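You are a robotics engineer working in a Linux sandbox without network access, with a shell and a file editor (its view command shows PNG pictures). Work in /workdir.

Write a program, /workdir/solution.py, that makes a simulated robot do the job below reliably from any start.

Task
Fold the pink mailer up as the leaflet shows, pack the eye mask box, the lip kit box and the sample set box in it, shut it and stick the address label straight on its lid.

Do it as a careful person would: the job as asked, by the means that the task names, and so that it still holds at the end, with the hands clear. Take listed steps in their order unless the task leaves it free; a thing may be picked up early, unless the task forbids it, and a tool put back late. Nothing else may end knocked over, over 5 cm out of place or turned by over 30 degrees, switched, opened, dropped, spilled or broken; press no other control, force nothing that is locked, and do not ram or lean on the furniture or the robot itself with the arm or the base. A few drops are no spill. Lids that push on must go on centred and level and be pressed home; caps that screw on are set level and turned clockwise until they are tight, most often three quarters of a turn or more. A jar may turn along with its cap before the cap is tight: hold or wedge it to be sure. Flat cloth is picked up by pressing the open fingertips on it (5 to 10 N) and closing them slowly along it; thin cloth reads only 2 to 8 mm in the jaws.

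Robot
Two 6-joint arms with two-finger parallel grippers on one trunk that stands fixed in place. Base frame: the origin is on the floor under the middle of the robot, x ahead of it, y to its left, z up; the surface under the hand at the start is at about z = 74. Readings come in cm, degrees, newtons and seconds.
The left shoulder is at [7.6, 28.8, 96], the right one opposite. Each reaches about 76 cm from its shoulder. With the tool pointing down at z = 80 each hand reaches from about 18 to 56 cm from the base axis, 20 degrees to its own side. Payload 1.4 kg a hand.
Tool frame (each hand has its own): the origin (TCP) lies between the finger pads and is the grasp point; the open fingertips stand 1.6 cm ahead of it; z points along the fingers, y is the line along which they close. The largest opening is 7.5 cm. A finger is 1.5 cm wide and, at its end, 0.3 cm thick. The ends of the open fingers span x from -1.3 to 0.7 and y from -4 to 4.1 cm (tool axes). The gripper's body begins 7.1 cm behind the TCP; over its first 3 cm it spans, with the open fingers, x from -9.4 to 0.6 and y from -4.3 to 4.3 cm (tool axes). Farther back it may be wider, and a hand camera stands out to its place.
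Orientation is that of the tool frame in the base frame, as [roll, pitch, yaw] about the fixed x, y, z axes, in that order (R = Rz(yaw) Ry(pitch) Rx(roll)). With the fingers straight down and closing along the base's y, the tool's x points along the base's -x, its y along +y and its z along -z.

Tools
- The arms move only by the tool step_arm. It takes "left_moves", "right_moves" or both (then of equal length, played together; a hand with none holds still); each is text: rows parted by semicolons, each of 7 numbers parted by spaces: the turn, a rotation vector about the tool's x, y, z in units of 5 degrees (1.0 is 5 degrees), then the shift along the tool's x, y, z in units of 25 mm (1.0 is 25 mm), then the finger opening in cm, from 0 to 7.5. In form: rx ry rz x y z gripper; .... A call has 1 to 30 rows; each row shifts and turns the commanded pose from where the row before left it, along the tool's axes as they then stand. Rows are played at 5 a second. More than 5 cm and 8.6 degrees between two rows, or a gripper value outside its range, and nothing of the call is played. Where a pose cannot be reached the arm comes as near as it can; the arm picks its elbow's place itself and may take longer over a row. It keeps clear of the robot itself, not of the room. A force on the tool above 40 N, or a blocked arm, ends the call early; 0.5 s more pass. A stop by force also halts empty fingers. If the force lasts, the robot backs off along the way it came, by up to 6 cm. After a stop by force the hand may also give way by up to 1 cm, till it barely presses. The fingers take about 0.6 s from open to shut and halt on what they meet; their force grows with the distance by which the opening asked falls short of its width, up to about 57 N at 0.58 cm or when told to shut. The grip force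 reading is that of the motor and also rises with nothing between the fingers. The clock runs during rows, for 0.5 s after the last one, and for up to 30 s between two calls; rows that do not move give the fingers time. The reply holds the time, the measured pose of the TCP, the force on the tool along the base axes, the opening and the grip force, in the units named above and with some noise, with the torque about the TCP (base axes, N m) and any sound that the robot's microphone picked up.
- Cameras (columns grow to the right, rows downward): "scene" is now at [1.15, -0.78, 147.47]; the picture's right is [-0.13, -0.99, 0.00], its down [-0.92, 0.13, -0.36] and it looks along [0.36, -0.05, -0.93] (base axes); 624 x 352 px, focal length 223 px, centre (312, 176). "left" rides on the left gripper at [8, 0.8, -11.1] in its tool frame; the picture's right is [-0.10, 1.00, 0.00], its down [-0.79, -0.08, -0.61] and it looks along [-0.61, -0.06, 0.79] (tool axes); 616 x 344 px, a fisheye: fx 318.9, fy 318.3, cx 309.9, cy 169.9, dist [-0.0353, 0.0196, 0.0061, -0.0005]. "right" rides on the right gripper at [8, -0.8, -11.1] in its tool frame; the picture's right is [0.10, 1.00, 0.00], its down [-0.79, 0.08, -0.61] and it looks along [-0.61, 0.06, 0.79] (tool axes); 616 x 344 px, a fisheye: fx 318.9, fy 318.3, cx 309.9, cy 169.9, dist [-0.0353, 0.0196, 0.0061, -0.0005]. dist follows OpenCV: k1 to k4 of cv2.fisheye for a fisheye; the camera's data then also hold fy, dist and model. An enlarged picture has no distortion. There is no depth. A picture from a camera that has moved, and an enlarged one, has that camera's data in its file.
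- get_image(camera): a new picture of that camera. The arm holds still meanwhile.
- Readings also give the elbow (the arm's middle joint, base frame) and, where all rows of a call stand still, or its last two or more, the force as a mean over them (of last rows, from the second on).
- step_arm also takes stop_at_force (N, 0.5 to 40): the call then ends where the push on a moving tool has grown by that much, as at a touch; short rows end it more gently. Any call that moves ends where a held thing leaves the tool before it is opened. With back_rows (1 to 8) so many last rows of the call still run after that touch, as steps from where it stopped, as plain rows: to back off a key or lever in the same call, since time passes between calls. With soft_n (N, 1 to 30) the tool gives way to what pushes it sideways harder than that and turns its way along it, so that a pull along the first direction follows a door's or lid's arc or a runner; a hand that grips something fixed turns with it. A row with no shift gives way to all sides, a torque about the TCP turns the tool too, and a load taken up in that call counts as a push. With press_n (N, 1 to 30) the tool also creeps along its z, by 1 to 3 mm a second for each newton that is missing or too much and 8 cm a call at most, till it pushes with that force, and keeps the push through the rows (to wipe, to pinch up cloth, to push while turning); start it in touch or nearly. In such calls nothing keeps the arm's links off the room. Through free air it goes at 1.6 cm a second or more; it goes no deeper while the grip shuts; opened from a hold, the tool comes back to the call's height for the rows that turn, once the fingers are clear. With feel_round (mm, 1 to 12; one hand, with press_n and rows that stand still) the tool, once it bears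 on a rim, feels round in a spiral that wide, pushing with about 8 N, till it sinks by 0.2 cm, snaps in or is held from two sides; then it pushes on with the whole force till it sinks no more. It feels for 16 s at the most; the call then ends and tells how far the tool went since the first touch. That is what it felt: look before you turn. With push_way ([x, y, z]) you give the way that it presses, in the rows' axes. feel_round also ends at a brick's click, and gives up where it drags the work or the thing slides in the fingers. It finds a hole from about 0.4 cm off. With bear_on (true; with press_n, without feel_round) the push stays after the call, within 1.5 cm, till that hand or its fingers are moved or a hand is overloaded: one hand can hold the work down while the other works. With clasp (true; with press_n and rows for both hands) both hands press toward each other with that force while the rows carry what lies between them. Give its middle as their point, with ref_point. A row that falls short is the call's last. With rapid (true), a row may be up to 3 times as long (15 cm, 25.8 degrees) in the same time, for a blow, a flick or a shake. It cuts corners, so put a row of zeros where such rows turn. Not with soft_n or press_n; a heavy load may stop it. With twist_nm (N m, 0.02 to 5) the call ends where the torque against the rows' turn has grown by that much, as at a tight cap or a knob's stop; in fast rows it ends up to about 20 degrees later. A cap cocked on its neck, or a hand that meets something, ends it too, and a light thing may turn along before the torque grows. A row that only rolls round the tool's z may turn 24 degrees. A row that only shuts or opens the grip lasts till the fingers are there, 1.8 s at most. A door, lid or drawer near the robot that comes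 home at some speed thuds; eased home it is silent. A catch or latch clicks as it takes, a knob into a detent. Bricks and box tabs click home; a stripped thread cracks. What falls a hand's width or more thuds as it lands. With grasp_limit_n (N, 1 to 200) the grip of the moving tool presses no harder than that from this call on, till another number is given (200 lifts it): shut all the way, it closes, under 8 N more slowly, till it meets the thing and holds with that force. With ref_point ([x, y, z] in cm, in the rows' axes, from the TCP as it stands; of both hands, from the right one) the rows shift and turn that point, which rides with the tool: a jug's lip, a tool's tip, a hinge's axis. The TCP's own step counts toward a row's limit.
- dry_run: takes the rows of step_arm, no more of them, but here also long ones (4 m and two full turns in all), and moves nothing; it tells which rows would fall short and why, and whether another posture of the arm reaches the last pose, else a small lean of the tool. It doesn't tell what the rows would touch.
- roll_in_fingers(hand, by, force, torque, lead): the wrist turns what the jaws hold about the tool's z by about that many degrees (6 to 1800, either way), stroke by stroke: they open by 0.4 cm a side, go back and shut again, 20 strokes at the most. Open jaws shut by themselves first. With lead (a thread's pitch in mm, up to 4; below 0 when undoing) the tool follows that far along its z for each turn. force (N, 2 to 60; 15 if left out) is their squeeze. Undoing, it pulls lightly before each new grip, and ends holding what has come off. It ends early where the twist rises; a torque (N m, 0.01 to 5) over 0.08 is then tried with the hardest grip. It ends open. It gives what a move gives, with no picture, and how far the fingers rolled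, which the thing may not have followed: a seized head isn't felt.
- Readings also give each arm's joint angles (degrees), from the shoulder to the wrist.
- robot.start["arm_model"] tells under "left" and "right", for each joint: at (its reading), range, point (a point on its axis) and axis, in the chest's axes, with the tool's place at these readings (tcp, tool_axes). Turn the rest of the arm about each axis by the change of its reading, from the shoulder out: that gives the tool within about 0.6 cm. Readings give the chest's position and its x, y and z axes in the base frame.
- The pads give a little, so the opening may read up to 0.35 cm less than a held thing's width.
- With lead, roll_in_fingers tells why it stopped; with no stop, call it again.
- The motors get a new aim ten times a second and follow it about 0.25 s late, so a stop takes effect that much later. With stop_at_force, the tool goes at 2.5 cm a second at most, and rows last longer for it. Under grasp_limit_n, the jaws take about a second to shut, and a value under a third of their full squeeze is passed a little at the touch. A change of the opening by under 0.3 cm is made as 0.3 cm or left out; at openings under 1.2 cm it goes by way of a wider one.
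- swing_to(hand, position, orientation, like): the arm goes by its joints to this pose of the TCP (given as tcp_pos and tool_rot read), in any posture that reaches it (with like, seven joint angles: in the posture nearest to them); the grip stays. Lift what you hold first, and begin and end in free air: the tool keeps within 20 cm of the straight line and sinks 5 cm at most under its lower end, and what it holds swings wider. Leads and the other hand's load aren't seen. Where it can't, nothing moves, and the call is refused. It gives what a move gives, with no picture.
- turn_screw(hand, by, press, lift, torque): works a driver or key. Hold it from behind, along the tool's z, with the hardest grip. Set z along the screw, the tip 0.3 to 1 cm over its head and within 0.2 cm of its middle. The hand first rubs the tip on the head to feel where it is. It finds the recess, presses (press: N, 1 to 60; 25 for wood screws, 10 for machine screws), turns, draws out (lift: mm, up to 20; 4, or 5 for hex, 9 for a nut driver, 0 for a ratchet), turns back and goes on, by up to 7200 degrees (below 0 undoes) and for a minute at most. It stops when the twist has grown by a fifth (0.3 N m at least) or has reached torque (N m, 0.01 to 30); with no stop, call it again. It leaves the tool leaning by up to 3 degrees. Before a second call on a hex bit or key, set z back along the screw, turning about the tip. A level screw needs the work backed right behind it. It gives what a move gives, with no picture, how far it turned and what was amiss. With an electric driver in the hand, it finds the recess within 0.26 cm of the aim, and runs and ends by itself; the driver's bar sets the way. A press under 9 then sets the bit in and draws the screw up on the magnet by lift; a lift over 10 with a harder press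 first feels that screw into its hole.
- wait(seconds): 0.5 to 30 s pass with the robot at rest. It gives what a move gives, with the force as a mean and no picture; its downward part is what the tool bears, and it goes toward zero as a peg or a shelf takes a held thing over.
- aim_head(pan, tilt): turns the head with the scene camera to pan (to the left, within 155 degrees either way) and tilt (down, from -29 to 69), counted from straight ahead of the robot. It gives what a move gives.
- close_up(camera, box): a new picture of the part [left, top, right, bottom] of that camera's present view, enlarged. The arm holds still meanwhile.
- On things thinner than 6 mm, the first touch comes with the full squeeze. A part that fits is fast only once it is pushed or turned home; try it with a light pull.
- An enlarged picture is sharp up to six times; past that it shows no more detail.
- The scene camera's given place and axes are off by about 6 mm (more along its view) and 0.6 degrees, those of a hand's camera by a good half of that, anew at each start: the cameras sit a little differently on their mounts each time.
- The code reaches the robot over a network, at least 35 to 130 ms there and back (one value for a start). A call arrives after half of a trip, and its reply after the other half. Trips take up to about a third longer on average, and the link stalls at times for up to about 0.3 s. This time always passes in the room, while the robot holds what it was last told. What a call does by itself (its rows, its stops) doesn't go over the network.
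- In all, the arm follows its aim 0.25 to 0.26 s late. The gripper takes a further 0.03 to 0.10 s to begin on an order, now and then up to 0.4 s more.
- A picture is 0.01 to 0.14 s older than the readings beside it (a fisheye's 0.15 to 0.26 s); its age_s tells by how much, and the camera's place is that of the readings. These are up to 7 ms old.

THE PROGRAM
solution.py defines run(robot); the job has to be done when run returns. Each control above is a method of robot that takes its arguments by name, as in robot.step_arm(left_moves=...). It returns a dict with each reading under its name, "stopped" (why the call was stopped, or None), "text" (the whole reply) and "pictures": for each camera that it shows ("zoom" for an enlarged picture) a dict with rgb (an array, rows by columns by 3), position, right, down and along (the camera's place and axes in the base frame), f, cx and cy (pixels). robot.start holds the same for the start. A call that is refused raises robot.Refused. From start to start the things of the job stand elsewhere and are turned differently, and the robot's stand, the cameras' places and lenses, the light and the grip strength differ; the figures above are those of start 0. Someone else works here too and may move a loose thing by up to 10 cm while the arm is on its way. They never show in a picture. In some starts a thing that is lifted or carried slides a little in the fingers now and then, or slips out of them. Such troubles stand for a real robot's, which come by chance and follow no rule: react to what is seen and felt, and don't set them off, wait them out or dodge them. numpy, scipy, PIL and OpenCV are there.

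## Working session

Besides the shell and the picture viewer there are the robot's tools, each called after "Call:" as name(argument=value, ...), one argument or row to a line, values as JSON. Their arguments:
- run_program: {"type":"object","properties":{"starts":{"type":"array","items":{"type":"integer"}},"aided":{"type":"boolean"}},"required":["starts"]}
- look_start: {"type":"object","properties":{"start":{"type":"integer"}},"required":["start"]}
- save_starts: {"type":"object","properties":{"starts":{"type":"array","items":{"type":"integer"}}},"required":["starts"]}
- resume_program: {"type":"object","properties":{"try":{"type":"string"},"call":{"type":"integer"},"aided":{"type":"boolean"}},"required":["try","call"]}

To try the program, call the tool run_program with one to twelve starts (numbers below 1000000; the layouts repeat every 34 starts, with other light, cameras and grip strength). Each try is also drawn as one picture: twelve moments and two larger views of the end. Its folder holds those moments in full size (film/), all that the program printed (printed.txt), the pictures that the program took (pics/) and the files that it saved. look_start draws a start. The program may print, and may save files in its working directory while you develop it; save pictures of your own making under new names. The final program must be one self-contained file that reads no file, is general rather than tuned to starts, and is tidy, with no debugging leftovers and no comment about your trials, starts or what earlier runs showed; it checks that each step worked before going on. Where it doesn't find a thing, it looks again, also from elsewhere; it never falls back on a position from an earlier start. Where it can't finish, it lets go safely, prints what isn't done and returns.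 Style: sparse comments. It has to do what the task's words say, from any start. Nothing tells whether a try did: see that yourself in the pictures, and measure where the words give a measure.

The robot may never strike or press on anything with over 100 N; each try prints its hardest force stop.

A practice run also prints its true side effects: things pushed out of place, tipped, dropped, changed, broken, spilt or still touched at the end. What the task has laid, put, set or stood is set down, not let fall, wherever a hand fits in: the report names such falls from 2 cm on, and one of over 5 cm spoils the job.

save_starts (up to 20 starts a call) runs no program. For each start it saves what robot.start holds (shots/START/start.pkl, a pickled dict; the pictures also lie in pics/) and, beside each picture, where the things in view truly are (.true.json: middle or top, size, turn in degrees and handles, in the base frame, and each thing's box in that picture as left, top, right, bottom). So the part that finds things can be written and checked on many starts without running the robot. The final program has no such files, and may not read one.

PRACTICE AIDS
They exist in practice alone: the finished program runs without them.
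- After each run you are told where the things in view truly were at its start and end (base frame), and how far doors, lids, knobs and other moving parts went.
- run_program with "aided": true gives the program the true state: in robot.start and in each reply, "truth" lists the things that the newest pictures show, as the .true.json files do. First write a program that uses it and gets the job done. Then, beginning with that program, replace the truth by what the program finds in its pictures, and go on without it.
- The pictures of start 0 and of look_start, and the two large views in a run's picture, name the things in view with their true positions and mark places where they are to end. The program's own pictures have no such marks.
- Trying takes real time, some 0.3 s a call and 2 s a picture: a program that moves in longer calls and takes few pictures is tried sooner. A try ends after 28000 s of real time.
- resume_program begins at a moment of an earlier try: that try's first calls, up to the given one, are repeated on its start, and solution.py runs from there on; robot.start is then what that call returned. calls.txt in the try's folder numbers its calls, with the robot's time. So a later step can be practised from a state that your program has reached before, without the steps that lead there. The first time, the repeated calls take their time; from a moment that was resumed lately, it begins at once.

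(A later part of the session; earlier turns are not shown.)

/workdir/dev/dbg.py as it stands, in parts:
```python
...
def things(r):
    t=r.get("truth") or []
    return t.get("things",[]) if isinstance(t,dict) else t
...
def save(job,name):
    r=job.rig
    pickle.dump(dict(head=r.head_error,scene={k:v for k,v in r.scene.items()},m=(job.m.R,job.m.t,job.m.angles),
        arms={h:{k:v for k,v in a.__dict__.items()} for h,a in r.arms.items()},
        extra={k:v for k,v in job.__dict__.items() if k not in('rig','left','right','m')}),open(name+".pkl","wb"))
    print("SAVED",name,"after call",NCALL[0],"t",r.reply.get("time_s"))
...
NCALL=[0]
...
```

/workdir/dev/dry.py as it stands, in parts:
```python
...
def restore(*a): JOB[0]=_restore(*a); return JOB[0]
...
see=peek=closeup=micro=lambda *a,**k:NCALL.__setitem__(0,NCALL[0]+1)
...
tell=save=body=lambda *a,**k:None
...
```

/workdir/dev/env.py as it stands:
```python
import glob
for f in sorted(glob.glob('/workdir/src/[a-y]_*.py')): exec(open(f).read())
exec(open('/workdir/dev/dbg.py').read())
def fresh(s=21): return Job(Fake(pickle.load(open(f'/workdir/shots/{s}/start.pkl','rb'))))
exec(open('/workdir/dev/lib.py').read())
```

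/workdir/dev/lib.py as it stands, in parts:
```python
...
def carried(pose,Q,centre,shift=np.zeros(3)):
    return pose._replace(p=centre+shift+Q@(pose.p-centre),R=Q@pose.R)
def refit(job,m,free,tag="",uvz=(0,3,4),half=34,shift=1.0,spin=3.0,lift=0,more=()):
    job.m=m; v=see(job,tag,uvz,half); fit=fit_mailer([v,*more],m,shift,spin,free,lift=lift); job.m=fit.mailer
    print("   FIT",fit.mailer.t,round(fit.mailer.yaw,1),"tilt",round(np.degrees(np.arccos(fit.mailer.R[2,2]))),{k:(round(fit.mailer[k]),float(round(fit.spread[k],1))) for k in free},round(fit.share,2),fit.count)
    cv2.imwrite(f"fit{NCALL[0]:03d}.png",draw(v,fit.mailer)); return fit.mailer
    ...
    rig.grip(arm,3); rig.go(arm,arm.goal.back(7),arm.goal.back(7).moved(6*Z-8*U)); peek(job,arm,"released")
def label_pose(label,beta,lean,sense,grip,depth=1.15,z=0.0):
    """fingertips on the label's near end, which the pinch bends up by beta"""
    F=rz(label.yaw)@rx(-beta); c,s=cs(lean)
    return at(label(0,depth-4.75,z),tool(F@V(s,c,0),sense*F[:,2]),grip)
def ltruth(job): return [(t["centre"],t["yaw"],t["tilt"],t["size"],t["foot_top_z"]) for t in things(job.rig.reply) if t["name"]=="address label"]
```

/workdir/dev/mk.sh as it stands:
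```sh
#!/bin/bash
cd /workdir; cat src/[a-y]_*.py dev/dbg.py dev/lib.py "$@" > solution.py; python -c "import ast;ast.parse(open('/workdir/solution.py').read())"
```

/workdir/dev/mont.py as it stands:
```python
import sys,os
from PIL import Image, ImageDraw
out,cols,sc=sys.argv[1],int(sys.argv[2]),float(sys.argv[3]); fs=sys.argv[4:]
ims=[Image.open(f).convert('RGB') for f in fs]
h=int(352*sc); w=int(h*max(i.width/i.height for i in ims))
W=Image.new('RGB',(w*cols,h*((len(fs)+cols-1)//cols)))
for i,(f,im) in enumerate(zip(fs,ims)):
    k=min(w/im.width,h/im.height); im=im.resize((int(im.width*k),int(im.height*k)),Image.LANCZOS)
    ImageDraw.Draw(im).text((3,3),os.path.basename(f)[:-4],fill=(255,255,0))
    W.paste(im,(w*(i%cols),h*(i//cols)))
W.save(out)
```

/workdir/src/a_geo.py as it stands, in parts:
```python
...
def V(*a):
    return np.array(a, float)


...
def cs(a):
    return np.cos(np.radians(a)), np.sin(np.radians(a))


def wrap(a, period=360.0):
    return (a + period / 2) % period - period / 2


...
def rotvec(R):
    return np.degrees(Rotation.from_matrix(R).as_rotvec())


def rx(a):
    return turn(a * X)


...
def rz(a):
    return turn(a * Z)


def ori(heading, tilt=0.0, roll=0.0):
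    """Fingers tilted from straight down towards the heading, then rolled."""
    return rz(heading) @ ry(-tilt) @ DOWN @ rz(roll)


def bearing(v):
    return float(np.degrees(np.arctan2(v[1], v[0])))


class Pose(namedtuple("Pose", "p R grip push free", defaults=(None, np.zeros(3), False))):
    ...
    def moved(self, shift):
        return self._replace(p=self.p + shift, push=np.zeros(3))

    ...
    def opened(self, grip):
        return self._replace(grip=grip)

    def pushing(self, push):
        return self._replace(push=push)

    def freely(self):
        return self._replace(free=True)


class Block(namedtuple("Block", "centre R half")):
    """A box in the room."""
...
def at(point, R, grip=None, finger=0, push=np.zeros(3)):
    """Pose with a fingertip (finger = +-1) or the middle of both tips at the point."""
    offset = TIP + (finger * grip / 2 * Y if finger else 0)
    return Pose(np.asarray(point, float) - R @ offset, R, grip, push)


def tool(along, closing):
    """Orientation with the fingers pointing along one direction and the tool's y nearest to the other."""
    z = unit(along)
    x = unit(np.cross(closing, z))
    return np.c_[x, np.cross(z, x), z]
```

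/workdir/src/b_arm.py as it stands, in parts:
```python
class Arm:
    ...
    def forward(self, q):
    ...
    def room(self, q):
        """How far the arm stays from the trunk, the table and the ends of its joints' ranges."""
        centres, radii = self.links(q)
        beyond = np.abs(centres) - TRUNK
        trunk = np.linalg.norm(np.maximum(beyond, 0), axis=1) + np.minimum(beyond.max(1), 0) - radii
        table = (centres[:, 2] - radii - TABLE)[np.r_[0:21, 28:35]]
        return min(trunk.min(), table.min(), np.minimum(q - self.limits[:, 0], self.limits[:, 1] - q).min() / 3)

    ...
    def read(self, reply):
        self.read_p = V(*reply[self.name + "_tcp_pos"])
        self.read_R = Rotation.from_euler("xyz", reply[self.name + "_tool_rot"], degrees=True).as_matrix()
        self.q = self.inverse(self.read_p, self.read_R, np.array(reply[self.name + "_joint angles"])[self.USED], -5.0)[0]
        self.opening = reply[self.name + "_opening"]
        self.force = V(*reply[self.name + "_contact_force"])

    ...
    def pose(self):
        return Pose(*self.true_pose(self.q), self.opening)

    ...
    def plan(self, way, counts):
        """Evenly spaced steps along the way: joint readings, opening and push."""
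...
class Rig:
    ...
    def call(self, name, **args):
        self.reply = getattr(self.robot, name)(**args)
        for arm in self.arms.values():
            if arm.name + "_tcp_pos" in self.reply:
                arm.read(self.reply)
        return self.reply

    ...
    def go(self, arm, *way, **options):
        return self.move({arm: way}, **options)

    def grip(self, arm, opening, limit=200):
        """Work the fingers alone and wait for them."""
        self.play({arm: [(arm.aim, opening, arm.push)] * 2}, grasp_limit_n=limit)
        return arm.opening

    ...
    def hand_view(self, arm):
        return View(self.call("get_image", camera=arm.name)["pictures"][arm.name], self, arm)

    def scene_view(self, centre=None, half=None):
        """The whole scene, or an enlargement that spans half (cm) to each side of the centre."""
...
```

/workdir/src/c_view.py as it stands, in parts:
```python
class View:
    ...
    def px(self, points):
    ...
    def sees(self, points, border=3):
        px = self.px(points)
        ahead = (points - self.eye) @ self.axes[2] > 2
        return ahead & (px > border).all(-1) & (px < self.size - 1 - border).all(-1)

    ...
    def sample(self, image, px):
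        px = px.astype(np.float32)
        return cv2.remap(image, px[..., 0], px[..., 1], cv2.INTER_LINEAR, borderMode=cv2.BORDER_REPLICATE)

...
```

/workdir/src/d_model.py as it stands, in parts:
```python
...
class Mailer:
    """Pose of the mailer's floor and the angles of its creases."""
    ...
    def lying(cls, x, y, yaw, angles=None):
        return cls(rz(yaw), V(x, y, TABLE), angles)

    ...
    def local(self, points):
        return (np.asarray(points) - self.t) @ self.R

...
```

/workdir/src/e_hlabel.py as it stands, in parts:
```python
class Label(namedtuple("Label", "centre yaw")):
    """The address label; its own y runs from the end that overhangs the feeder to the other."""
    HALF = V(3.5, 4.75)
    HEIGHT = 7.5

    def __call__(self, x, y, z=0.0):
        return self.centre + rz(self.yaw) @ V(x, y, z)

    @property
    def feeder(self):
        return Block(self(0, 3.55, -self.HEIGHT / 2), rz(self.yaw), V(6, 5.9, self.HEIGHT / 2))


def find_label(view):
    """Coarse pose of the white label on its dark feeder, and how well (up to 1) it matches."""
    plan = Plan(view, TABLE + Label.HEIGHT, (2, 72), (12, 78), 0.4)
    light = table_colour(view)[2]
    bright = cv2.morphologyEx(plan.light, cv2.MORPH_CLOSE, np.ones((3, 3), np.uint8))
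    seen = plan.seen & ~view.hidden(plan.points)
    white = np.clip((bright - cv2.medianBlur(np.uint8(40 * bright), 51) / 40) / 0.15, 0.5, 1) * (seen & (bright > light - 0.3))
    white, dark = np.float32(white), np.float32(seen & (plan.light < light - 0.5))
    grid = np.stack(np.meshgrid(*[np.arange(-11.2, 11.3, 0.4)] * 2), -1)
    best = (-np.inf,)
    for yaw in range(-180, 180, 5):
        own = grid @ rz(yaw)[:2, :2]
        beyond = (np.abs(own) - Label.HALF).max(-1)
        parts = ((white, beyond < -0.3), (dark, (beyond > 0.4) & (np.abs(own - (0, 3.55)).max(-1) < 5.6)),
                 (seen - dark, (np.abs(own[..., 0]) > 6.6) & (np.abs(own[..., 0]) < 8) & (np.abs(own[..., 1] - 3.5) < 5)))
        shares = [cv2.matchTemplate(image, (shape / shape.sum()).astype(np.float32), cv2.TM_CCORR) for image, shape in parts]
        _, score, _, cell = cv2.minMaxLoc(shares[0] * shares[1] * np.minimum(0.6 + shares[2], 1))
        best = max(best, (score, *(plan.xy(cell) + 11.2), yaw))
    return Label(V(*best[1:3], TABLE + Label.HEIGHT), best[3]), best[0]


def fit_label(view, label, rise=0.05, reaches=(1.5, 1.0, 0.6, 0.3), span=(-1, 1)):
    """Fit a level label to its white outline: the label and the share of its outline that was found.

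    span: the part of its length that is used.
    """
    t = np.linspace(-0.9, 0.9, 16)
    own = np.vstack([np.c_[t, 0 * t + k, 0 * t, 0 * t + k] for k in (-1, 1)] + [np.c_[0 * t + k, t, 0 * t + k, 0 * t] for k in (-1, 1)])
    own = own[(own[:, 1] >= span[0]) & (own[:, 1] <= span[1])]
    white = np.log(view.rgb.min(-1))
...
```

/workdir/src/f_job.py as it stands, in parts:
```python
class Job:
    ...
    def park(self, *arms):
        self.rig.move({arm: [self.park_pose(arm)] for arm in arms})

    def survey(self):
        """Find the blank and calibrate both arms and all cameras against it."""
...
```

View /workdir/m1.png

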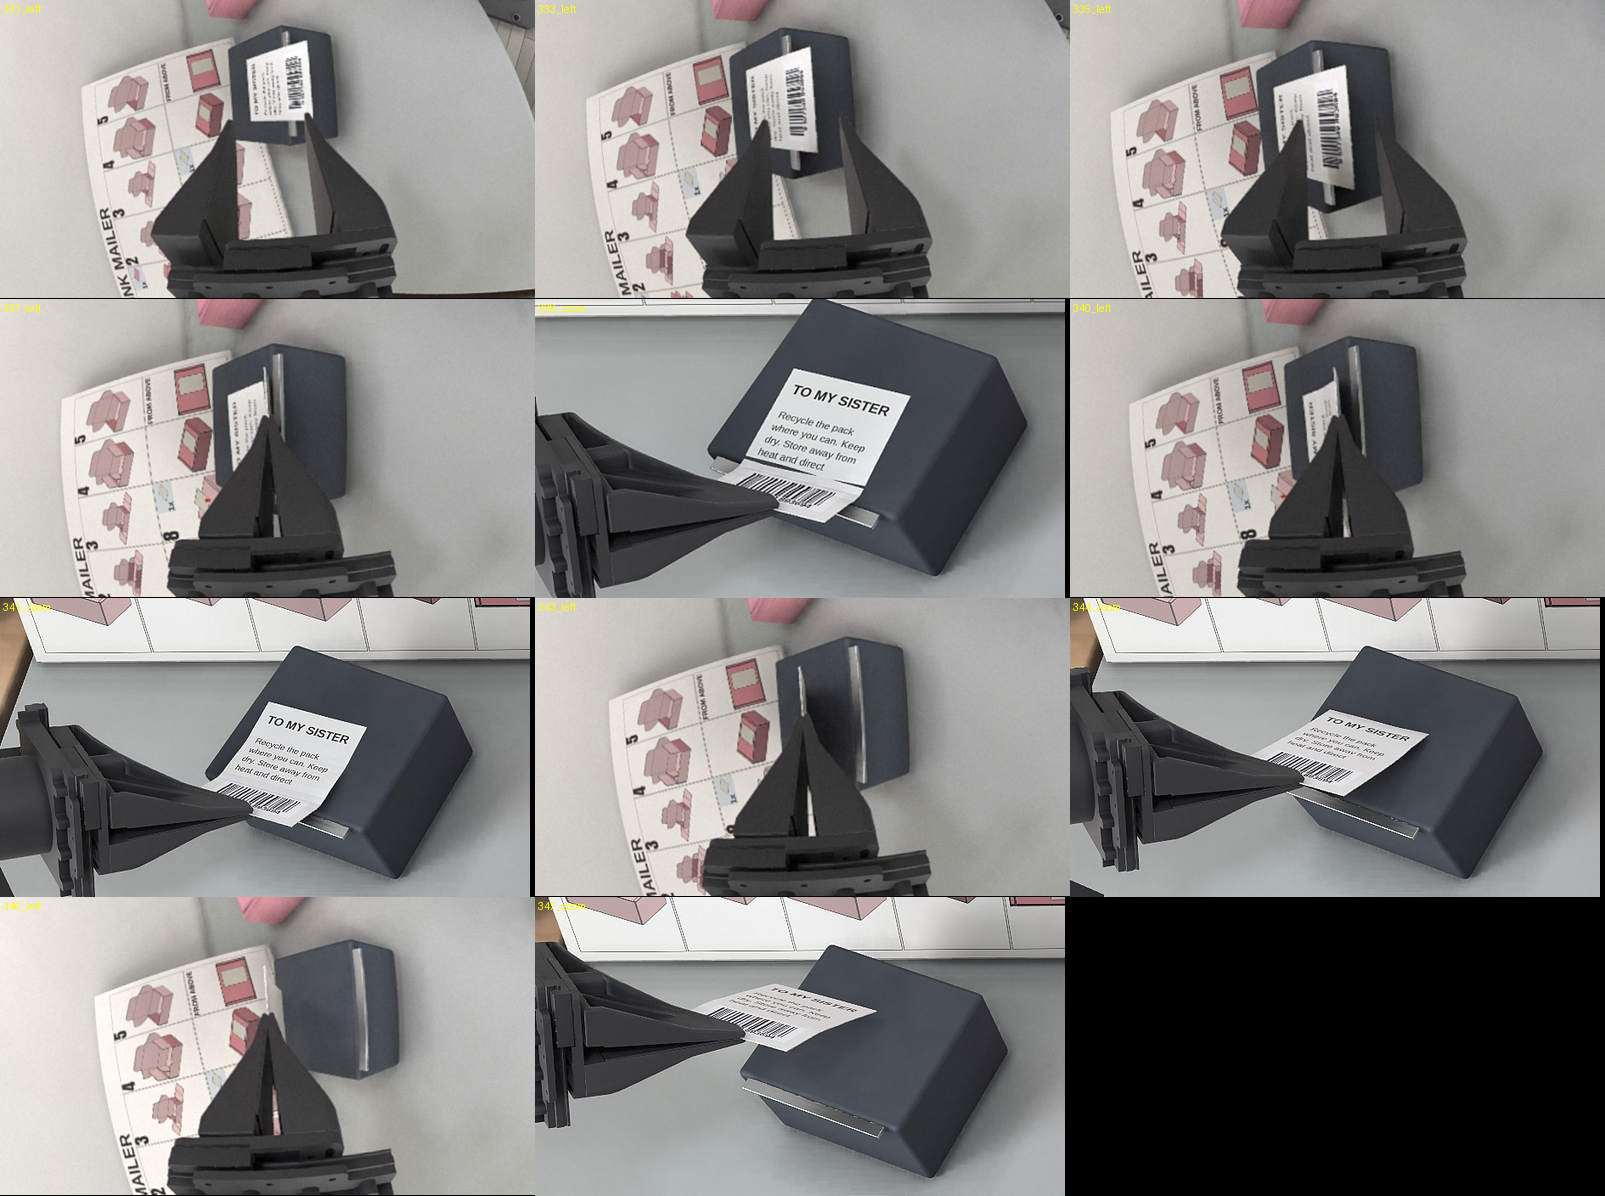

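```bash
cd /workdir && python - <<'E'
p='src/e_hlabel.py'; s=open(p).read()
a=s.index('class Label'); b=s.index('def find_label')
s=s[:a]+'''class Label(namedtuple("Label", "centre R")):
    """The address label; its own y runs from the end that overhangs the feeder to the other."""
    HALF = V(3.5, 4.75)
    HEIGHT = 7.5

    def __call__(self, x, y, z=0.0):
        return self.centre + self.R @ V(x, y, z)

    def raised(self, angle, y):
        """With its near end turned up about the line across it at y."""
        R = self.R @ rx(-angle)
        return Label(self(0, y) - R @ V(0, y, 0), R)

    @property
    def feeder(self):
        return Block(self(0, 3.55, -self.HEIGHT / 2), self.R, V(6, 5.9, self.HEIGHT / 2))


'''+s[b:]
s=s.replace("TABLE + Label.HEIGHT), best[3]), best[0]","TABLE + Label.HEIGHT), rz(best[3])), best[0]")
a=s.index('def fit_label')
s=s[:a]+'''def fit_label(view, start, rise=0.05, reaches=(1.5, 1.0, 0.6, 0.3)):
    """Fit the label, within its plane, to its white outline: the label and the share of the outline found."""
    t = np.linspace(-0.9, 0.9, 16)
    own = np.vstack([np.c_[t, 0 * t + k, 0 * t, 0 * t + k] for k in (-1, 1)]
                    + [np.c_[0 * t + k, t, 0 * t + k, 0 * t] for k in (-1, 1)])
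    rim, outward = np.c_[own[:, :2] * Label.HALF, 0 * own[:, 0]], np.c_[own[:, 2:], 0 * own[:, 0]]
    white = np.log(view.rgb.min(-1))
    label, x, info = start, np.zeros(4), np.diag(V(2, 2, rise, 8) ** -2.0)
    for reach in reaches:
        steps = np.arange(-reach - 0.3, reach + 0.31, 0.05)
        points = label.centre + (rim[:, None] + steps[:, None] * outward[:, None]) @ label.R.T
        line = view.sample(white, view.px(points))
        inside, outside, slope = line[:, :-12], line[:, 12:], line[:, 4:-8] - line[:, 8:-4]
        edge = (inside > np.percentile(line[:, :4], 70) - 0.3) & (inside - outside > 0.12)
        score = np.where(edge, slope, 0) * np.exp(-0.5 * (steps[6:-6] / reach) ** 2)
        found = (score.max(1) > 0.04) & view.sees(points[:, -1])
        if found.sum() < 8:
            return start, 0.0
        offset = steps[6:-6][score.argmax(1)][found]
        sight = rim + (label.centre - view.eye) @ label.R
        J = np.c_[outward[:, :2], -(outward * sight).sum(1) / sight[:, 2], np.radians(np.cross(rim, outward)[:, 2])][found]
        step = np.zeros(4)
        for _ in range(6):
            weight = 100 / (1 + ((offset - J @ step) / (0.4 * reach)) ** 2) ** 2
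            step = np.linalg.solve(J.T @ (J * weight[:, None]) + info, J.T @ (weight * offset) - info @ x)
        x += step
        label = Label(start(*x[:3]), start.R @ rz(x[3]))
    return label, (np.abs(offset - J @ step) < 0.2).mean() * found.mean()


'''
open(p,'w').write(s)
p='dev/lib.py'; s=open(p).read()
a=s.index('def label_pose'); b=s.index('def ltruth')
s=s[:a]+'''def label_pose(label,lean,sense,grip,depth=1.2):
    c,s=cs(lean)
    return at(label(0,depth-4.75),tool(label.R@V(s,c,0),sense*label.R[:,2]),grip)
def dlabel(v,l,name):
    im=np.ascontiguousarray(v.pic["rgb"][:,:,::-1]).copy()
    cv2.polylines(im,[np.round(v.px(np.array([l(a*3.5,b*4.75) for a,b in ((1,1),(1,-1),(-1,-1),(-1,1))]))*8).astype(np.int32)],True,(0,255,0),1,cv2.LINE_AA,3); cv2.imwrite(name,im)
'''+s[b:]
open(p,'w').write(s)
E
cat > dev/e.py <<'E'
def run(robot):
    job=restore(robot,"/workdir/runs/080_start4/shut.pkl"); NCALL[0]=291; rig=job.rig
    L,Rt=job.left,job.right
    job.park(Rt)
    m=refit(job,Mailer.lying(43.8,3.9,-86,{**job.m.angles,"lid":91}),{},uvz=(0,0,4),half=22); U=m.R[:,0]; W=m.R[:,1]
    label=Label(V(38.5,32,81.5),rz(-111)); A=(30,-1); beta=40
    for back in (7,3):
        P=label_pose(label.raised(beta,-2.2),*A,4).back(back).moved((back-3)*Z)
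        rig.go(L,P.freely(),P); v=rig.hand_view(L)
        if v: label,share=fit_label(v,label,rise=0.5); print(label.centre,bearing(label.R[:,0]),share)
    held=label.raised(beta,-2.2)
    P=label_pose(held,*A,4); rig.go(L,P.back(1.5).moved(-0.7*Z),P.moved(-0.7*Z),P,speed=1); rig.hand_view(L)
    print(rig.grip(L,0,20)); rig.scene_view(label.centre,14); print(ltruth(job))
    G=L.pose.opened(0); P=P.opened(0)
    rig.go(L,*[P.moved(label(0,0.15*up,up)-label.centre) for up in (2,5,9)],speed=1)
    def hand(l):
        Q=l.R@held.R.T; return carried(G,Q,held.centre,l.centre-held.centre)
    goal=Label(m(1.5,0.1,6.55),m.R); hover=goal.raised(38,4.75); hover=hover._replace(centre=hover.centre+2*Z)
    rig.go(L,hand(hover).moved(4*Z),hand(hover),speed=2)
    for i in range(2):
        v=see(job,"hover",(0,0,7),16); now=L.pose; Q=now.R@G.R.T; exp=Label(now.p+Q@(held.centre-G.p),Q@held.R).raised(4,-3.5)
        if v:
            seen,share=fit_label(v,exp); dlabel(v,seen,f"lab{i}.png"); print("in hand",(seen.centre-exp.centre)@exp.R,rotvec(exp.R.T@seen.R),share,ltruth(job))
            held,G=seen.raised(-4,-3.5),now.opened(0)
        rig.go(L,hand(hover),speed=1)
    save(job,"hover")
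    def lay(a,b):
        chord=goal.raised(a,4.75); tip=chord(0,-3.55+0.004*abs(b-a))
        R=goal.R@rx(-b); return hand(Label(tip+R@V(0,3.55,0),R))
    for a,b in ((42,38),(32,38),(22,38),(13,36),(7,35)):
        rig.go(L,lay(a,b),speed=0.7); see(job,a,(0,0,7),16); print(ltruth(job),L.force)
    def dab(y): return at(goal(0.8,y),tool(-0.5*U-0.87*Z+0.15*W,W),0)
    rig.go(Rt,dab(1).moved(6*Z+3*U).freely(),dab(1).moved(1*Z),dab(1).pushing(-7*Z),speed=1.5); tell(job,Rt); see(job,"held",(0,0,7),16); save(job,"laid")
    rig.grip(L,1.2); see(job,"open",(0,0,7),16); print(ltruth(job),L.force)
    rig.go(L,L.goal.moved(-2.5*W),speed=0.6); see(job,"back",(0,0,7),16); print(ltruth(job),L.force)
    rig.go(L,L.goal.back(6)); job.park(L); see(job,"gone",(0,0,7),16); print(ltruth(job),L.force)
    way=[dab(1).moved(1.2*Z)]
    for y in (2.1,3.2,4.2,0,-1.1,-2.2,-3.2,-4.2): way+=[dab(y).moved(1.2*Z),dab(y).pushing(-7*Z),dab(y).pushing(-7*Z),dab(y).moved(1.2*Z)]
    rig.go(Rt,*way,way[-1].moved(6*Z)); job.park(Rt); v=see(job,"end",(0,0,7),16); print(ltruth(job)); save(job,"done")
    if v: seen,share=fit_label(v,goal); print("final",m.local(seen.centre),rotvec(m.R.T@seen.R),share)
E
dev/mk.sh dev/e.py && sed -i 's/^see=peek=closeup=micro=lambda.*/see=peek=closeup=micro=lambda *a,**k:NCALL.__setitem__(0,NCALL[0]+1)/' dev/dry.py && python dev/dry.py | grep -v '^\[' 
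```

```text
0.6
  WARN call 303 left room 0.5 step 17 / 18 joint margin [114.  88.  26.  46.  32.   2.]
  WARN call 305 left room 0.5 step 0 / 1 joint margin [142. 101.  31.  48.  88.   2.]
  WARN call 307 left room 0.5 step 0 / 1 joint margin [142. 101.  31.  48.  88.   2.]
  WARN call 308 left room 0.6 step 0 / 3 joint margin [142.  96.  31.  44.  88.   2.]
  WARN call 310 left room 0.5 step 1 / 3 joint margin [141.  94.  29.  40.  87.   2.]
  WARN call 312 left room 0.5 step 0 / 2 joint margin [140.  91.  28.  36.  87.   2.]
  WARN call 314 left room 0.5 step 0 / 2 joint margin [140.  87.  26.  28.  85.   2.]
  WARN call 316 left room 0.5 step 0 / 2 joint margin [139.  83.  26.  24.  85.   2.]Traceback (most recent call last):
  File "/workdir/dev/dry.py", line 51, in <module>
    run(Dry()); print("dry ok",NCALL[0])
    ~~~^^^^^^^
  File "<string>", line 1335, in run
  File "<string>", line 378, in go
  File "/workdir/dev/dry.py", line 31, in move
    pl={a:[s[0] for s in _plan(a,ways[a],cn[a])] if a in ways else [a.aim] for a in (self.left,self.right)}
                         ~~~~~^^^^^^^^^^^^^^^^^
  File "<string>", line 283, in plan
Failed: the right hand cannot reach [45.  1. 83.]
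```

```bash
cd /workdir && sed -i 's/tool(-0.5\*U-0.87\*Z+0.15\*W,W),0)/ori(bearing(W)+65,25),0)/; s/A=(30,-1)/A=(42,-1)/' dev/e.py && dev/mk.sh dev/e.py && python dev/dry.py | grep -v '^\[' 
```

```text
0.6
  WARN call 324 left room 0.2 step 1 / 2 joint margin [145.  81.   9.   7.  73.   4.]
dry ok 330
```

Call:
resume_program(
  try="080_start4",
  call=291,
  aided=true,
)

```text
start 4: the program ran to its end; ended at 685 s after 39 calls; force stops 0; side effects: none; picture: runs/083_start4/film.png
truly, at the start (base frame, cm): pink mailer middle [36.6, -5.0, 74.1], turned -91.0 degrees; eye mask box middle [46.0, -43.1, 74.8], turned -52.0 degrees; pink mailer inside top [37.0, -5.0, 74.3], turned -91.0 degrees; lip kit box middle [29.1, -38.5, 74.8], turned -45.0 degrees; sample set box middle [51.3, -26.4, 74.8], turned 76.0 degrees; address label middle [39.3, 32.5, 81.5], turned -111.0 degrees; pink mailer right inner wall middle [36.3, -24.4, 74.1], turned to 0.0 degrees (shut 90.0, open 0.0); label feeder middle [42.6, 31.2, 77.7], turned -111.0 degrees; pink mailer right wall top middle [36.4, -21.0, 74.1], turned to 0.0 degrees (shut 90.0, open 0.0); pink mailer right front ear middle [27.5, -16.5, 74.1], turned to -0.0 degrees (shut 90.0, open 0.0); pink mailer right outer wall middle [36.4, -17.5, 74.1], turned to -0.0 degrees (shut 90.0, open 0.0); pink mailer right back ear middle [45.4, -16.8, 74.1], turned to 0.0 degrees (shut 90.0, open 0.0); pink mailer front wall middle [27.6, -4.9, 74.1], turned to 0.0 degrees (shut 90.0, open 0.0); pink mailer left inner wall middle [37.0, 14.4, 74.1], turned to 0.0 degrees (shut 90.0, open 0.0); mailer leaflet middle [63.4, 36.2, 87.3], turned -90.0 degrees; pink mailer left wall top middle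 [36.9, 11.0, 74.1], turned to 0.0 degrees (shut 90.0, open 0.0)
truly, at the end (base frame, cm): pink mailer middle [46.0, 5.8, 74.1], turned -102.0 degrees; address label middle [45.4, 4.6, 80.4], turned -103.0 degrees; label feeder middle [43.3, 33.7, 77.7], turned -117.0 degrees; pink mailer left wall top middle [47.9, 14.6, 80.5], turned to 87.1 degrees (shut 90.0, open 0.0); mailer leaflet middle [63.4, 36.2, 87.3], turned -90.0 degrees; pink mailer left outer wall middle [48.0, 14.9, 77.3], turned to 89.6 degrees (shut 90.0, open 0.0); pink mailer left inner wall middle [47.8, 14.2, 77.4], turned to 92.3 degrees (shut 90.0, open 0.0); pink mailer left lid wing middle [47.7, 13.3, 77.9], turned to 102.7 degrees (shut 90.0, open 0.0); pink mailer front wall middle [40.2, 7.1, 77.3], turned to 89.4 degrees (shut 90.0, open 0.0); pink mailer tuck flap middle [40.5, 7.0, 77.2], turned to 88.2 degrees (shut 90.0, open 0.0)
truly, parts that move: pink mailer right inner wall turns from 90 (shut) to 0 (open) degrees: 0 at the start, 0 to 92 on the way, 92 at the end; pink mailer right wall top turns from 90 (shut) to 0 (open) degrees: 0 at the start, 0 to 87.4 on the way, 87.4 at the end; pink mailer right front ear turns from 90 (shut) to 0 (open) degrees: -0 at the start, -0 to 89.5 on the way, 89.5 at the end; pink mailer right outer wall turns from 90 (shut) to 0 (open) degrees: -0 at the start, -0 to 89.6 on the way, 89.6 at the end; pink mailer right back ear turns from 90 (shut) to 0 (open) degrees: 0 at the start, 0 to 0 on the way, 0 at the end; pink mailer front wall turns from 90 (shut) to 0 (open) degrees: 0 at the start, 0 to 89.6 on the way, 89.4 at the end; pink mailer left inner wall turns from 90 (shut) to 0 (open) degrees: 0 at the start, 0 to 92.4 on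 the way, 92.3 at the end; pink mailer left wall top turns from 90 (shut) to 0 (open) degrees: 0 at the start, 0 to 87.1 on the way, 87.1 at the end
id=91.1 outerL=89.6 outerR=89.6 topL=86.9 topR=87.4 tuck=88.5 wingR=103.2
[([46.5, 3.2, 83.5], -85.0, 38, [7.0, 9.5, 0.0], [80.6, 86.4])] [-1.3 -0.1  1.6]
SEE 311 32 M=([44.6,4.4,74.1],-86.0,0) back=91.2 front=89.2 innerL=92.4 innerR=92.0 lid=91.1 outerL=89.6 outerR=89.6 topL=86.9 topR=87.4 tuck=88.5 wingR=103.2
[([46.1, 3.4, 82.9], -85.0, 28, [7.0, 9.5, 0.0], [80.6, 85.2])] [0.3 0.1 1.3]
SEE 313 22 M=([44.6,4.4,74.1],-86.0,0) back=91.2 front=89.2 innerL=92.4 innerR=92.0 lid=91.1 outerL=89.6 outerR=89.6 topL=86.9 topR=87.4 tuck=88.5 wingR=103.2
[([45.7, 3.4, 82.2], -85.0, 18, [7.0, 9.5, 0.0], [80.6, 83.8])] [1.  0.  0.6]
SEE 315 13 M=([44.7,4.3,74.1],-87.0,0) back=91.2 earFR=89.5 front=89.2 innerL=92.4 innerR=92.0 lid=91.1 outerL=90.2 outerR=89.6 topL=86.9 topR=87.4 tuck=88.5 wingL=102.8 wingR=103.2
[([45.8, 3.1, 82.4], -85.0, 21, [7.0, 9.5, 0.0], [80.6, 84.3])] [-0.6  1.1  3.9]
SEE 317 7 M=([44.9,4.1,74.1],-87.0,0) back=91.2 earFR=89.5 front=89.2 innerL=92.4 innerR=92.0 lid=91.1 outerL=90.4 outerR=89.6 topL=86.9 topR=87.4 tuck=88.5 wingL=102.8 wingR=103.2
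[([45.9, 2.8, 82.7], -85.0, 24, [7.0, 9.5, 0.0], [80.6, 84.8])] [-2.2  1.7  7.1]
 [318] right tip [2.85 1.6  6.5 ] goal [2.31 1.09 6.54] F [0.17 1.09 6.6 ] open 0.0 grip 34.5
SEE 319 held M=([44.9,4.1,74.1],-87.0,0) back=91.1 earFR=89.5 front=89.3 innerL=92.4 innerR=92.0 lid=91.2 outerL=90.1 outerR=89.6 topL=86.9 topR=87.4 tuck=88.4 wingL=102.8 wingR=103.2
SAVED laid after call 319 t None
SEE 321 open M=([44.9,4.1,74.1],-87.0,0) back=91.2 earFR=89.5 front=89.2 innerL=92.4 innerR=92.0 lid=91.1 outerL=90.0 outerR=89.6 topL=86.9 topR=87.4 tuck=88.5 wingR=103.2
[([45.5, 2.7, 82.5], -88.0, 51, [7.0, 9.5, 0.0], [80.4, 84.5])] [-2.2  1.1  7. ]
SEE 323 back M=([44.9,4.1,74.1],-87.0,0) back=91.2 earFR=89.5 front=89.2 innerL=92.4 innerR=92.0 lid=91.1 outerL=89.6 outerR=89.6 topL=87.0 topR=87.4 tuck=88.5 wingL=102.8 wingR=103.2
[([45.2, 2.7, 82.1], -88.0, 30, [7.0, 9.5, 0.0], [80.4, 83.8])] [3.  1.1 3.1]
SEE 326 gone M=([46.1,5.8,74.1],-102.0,0) back=90.8 earFR=89.5 front=89.6 innerL=92.3 innerR=92.0 lid=91.5 outerL=89.6 outerR=89.6 topL=87.1 topR=87.4 tuck=88.1 wingL=102.7 wingR=103.1
[([45.5, 4.6, 80.4], -103.0, 2, [7.0, 9.5, 0.0], [80.2, 80.6])] [-0.4 -0.6 -0.7]
SEE 330 end M=([46.0,5.8,74.1],-102.0,0) front=89.4 innerL=92.3 outerL=89.6 topL=87.1 tuck=88.2 wingL=102.7
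[([45.4, 4.6, 80.4], -103.0, 2, [7.0, 9.5, 0.0], [80.2, 80.6])]
SAVED done after call 330 t None
final [0.76 0.17 6.55] [0.   0.   0.27] 0.265625
```

```bash
cd /workdir && head -12 runs/083_start4/printed.txt | cut -c1-200; r=runs/083_start4; python dev/mont.py m1.png 4 0.62 $(ls $r/pics/*.png | grep -v /000_ | tail -n +3) $r/lab1.png
```

```text
SEE 293  M=([44.6,4.4,74.1],-86.0,0) innerL=92.4 outerL=89.6 topL=86.9 wingL=102.8
   FIT [43.83  3.9  74.  ] -86.2 tilt 0 {} 0.62 112
[38.73 32.17 81.93] -111.74134837281508 0.96875
[38.94 31.93 81.77] -111.98985254411265 0.84375
0.03
[([39.7, 32.4, 82.6], -110.0, 1, [7.0, 9.5, 0.0], [81.5, 83.6])]
SEE 304 hover M=([44.6,4.4,74.1],-86.0,0) back=91.2 earFL=89.5 earFR=89.5 front=89.2 innerL=92.4 innerR=92.0 lid=91.1 outerL=89.6 outerR=89.6 topL=86.9 topR=87.4 tuck=88.5 wingR=103.2
in hand [-0.1  -0.49  0.01] [-0.   0.   1.7] 0.484375 [([45.8, 3.2, 85.2], -84.0, 44, [7.0, 9.5, 0.0], [81.9, 88.4])]
SEE 306 hover M=([44.6,4.4,74.1],-86.0,0) back=91.2 earFL=89.5 earFR=89.5 front=89.2 innerL=92.4 innerR=92.0 lid=91.1 outerL=89.6 outerR=89.6 topL=86.9 topR=87.4 tuck=88.5 wingR=103.2
in hand [ 0.11  0.16 -0.  ] [-0.   -0.   -0.87] 0.5625 [([45.8, 2.9, 84.6], -86.0, 44, [7.0, 9.5, 0.0], [81.2, 87.9])]
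SAVED hover after call 307 t 648.3
SEE 309 42 M=([44.6,4.4,74.1],-86.0,0) back=91.2 earFL=89.5 earFR=89.5 front=89.2 innerL=92.4 innerR=92.0 lid=91.1 outerL=89.6 outerR=89.6 topL=86.9 topR=87.4 tuck=88.5 wingR=103.2
```

View /workdir/m1.png

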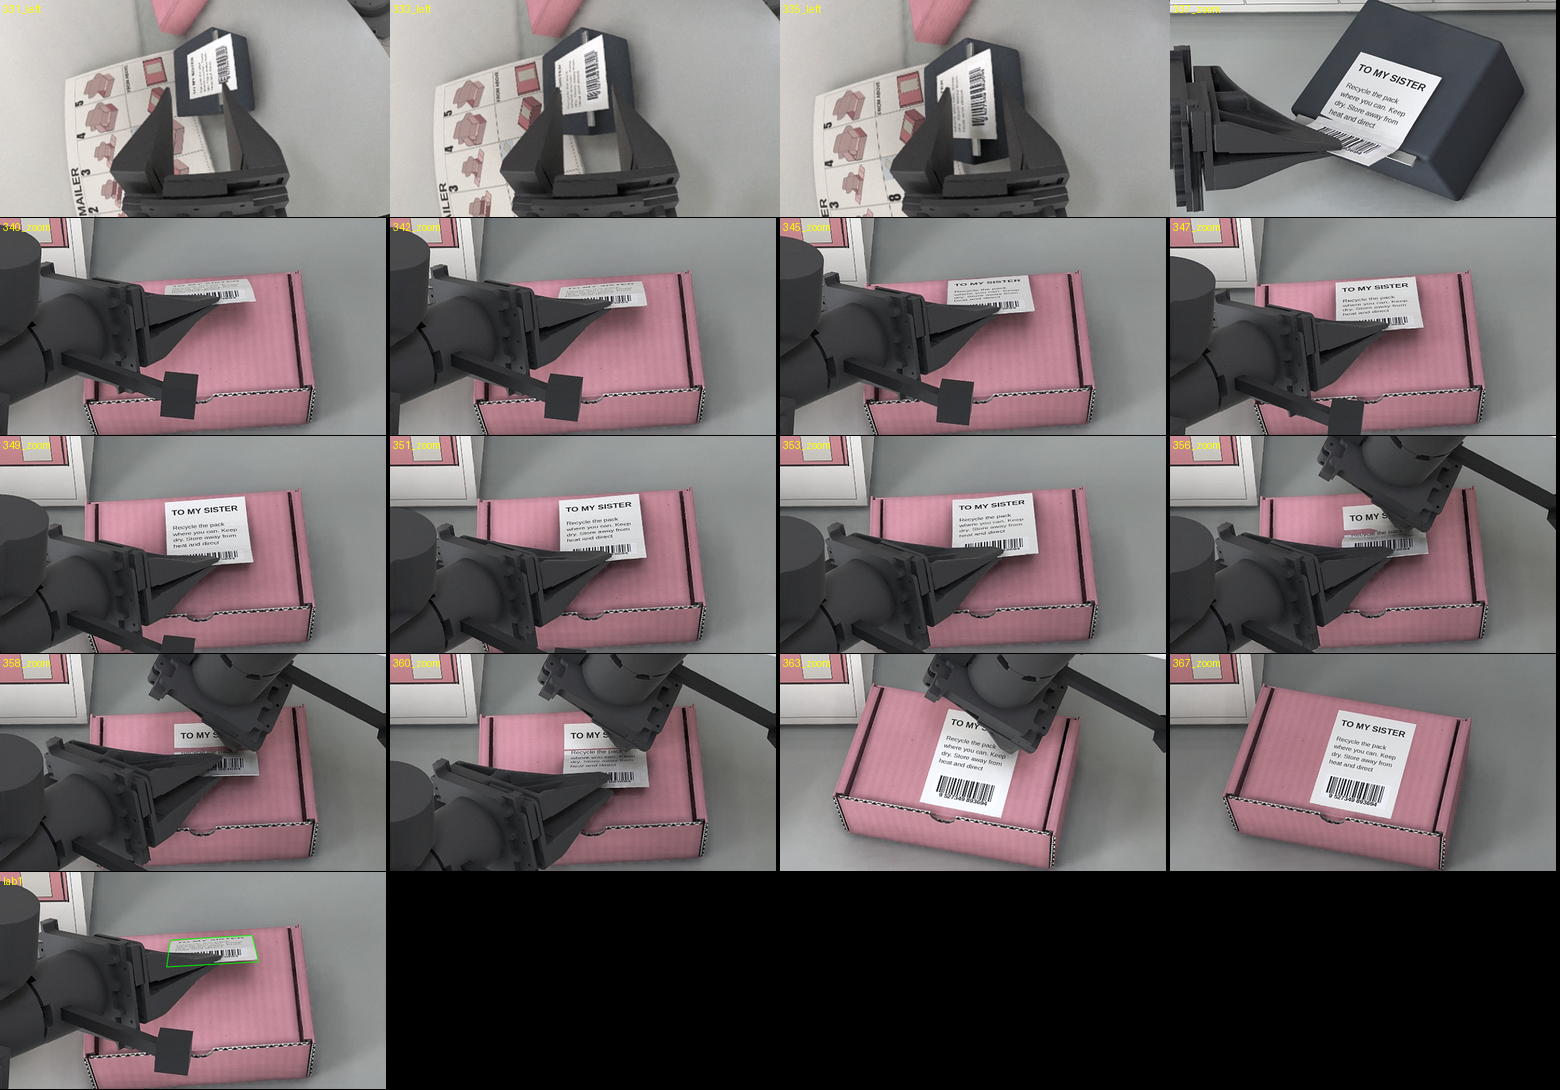

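```bash
cd /workdir
cat > dev/e.py <<'E'
def run(robot):
    job=Job(robot); rig=job.rig; T={}
    def note():
        for t in things(rig.reply): T[t["name"]]=t
    job.park_pose=lambda arm: at(V(4,58*arm.side,98),ori(95*arm.side),7.5).freely()
    job.park(job.left,job.right); rig.call("aim_head",pan=0,tilt=62)
    views=[rig.scene_view()]; note()
    for c,h in ((V(40,38,78),42),(V(44,-30,74),46)): views.append(rig.scene_view(c,h)); note()
    if "mailer leaflet" in T: views.append(rig.scene_view(V(*T["mailer leaflet"]["centre"]),26))
    out=dict(pics=[v.pic for v in views],q=[a.q for a in rig.arms.values()],truth=T)
    try:
        job.survey(); out.update(m=(job.m.t,job.m.yaw),head=rig.head_error,err=[a.error for a in rig.arms.values()])
        print(job.m.t-T["pink mailer"]["centre"],round(wrap(job.m.yaw-T["pink mailer"]["yaw"]),1))
    except Failed as e: print(e)
    pickle.dump(out,open("survey.pkl","wb")); save(job,"cal")
E
dev/mk.sh dev/e.py; python - <<'E'
exec(open('/workdir/dev/env.py').read())
for s in range(0,34,3):
    job=fresh(s)
    for a in (job.left,job.right):
        P=at(V(4,58*a.side,98),ori(95*a.side),7.5).freely(); st=a.plan([P],[1]); print(s,a.name,len(st),round(min(a.room(q) for q,*_ in st),1),round(min(a.forward(q)[0][2] for q,*_ in st)),end=" | ")
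    print()
E
```

```text
0 left 22 2.6 96 | 0 right 16 2.6 96 | 
3 left 21 2.6 99 | 3 right 16 2.6 100 | 
6 left 20 2.6 96 | 6 right 18 1.2 100 | 
9 left 20 2.6 96 | 9 right 19 2.6 96 | 
12 left 23 2.6 96 | 12 right 17 1.1 100 | 
15 left 21 2.6 96 | 15 right 15 2.6 96 | 
18 left 25 2.6 96 | 18 right 15 2.6 96 | 
21 left 25 2.6 96 | 21 right 15 2.6 96 | 
24 left 19 2.6 96 | 24 right 19 2.6 96 | 
27 left 17 2.6 98 | 27 right 15 2.6 98 | 
30 left 23 1.5 100 | 30 right 15 2.6 98 | 
33 left 19 2.2 100 | 33 right 20 2.5 96 | 
```

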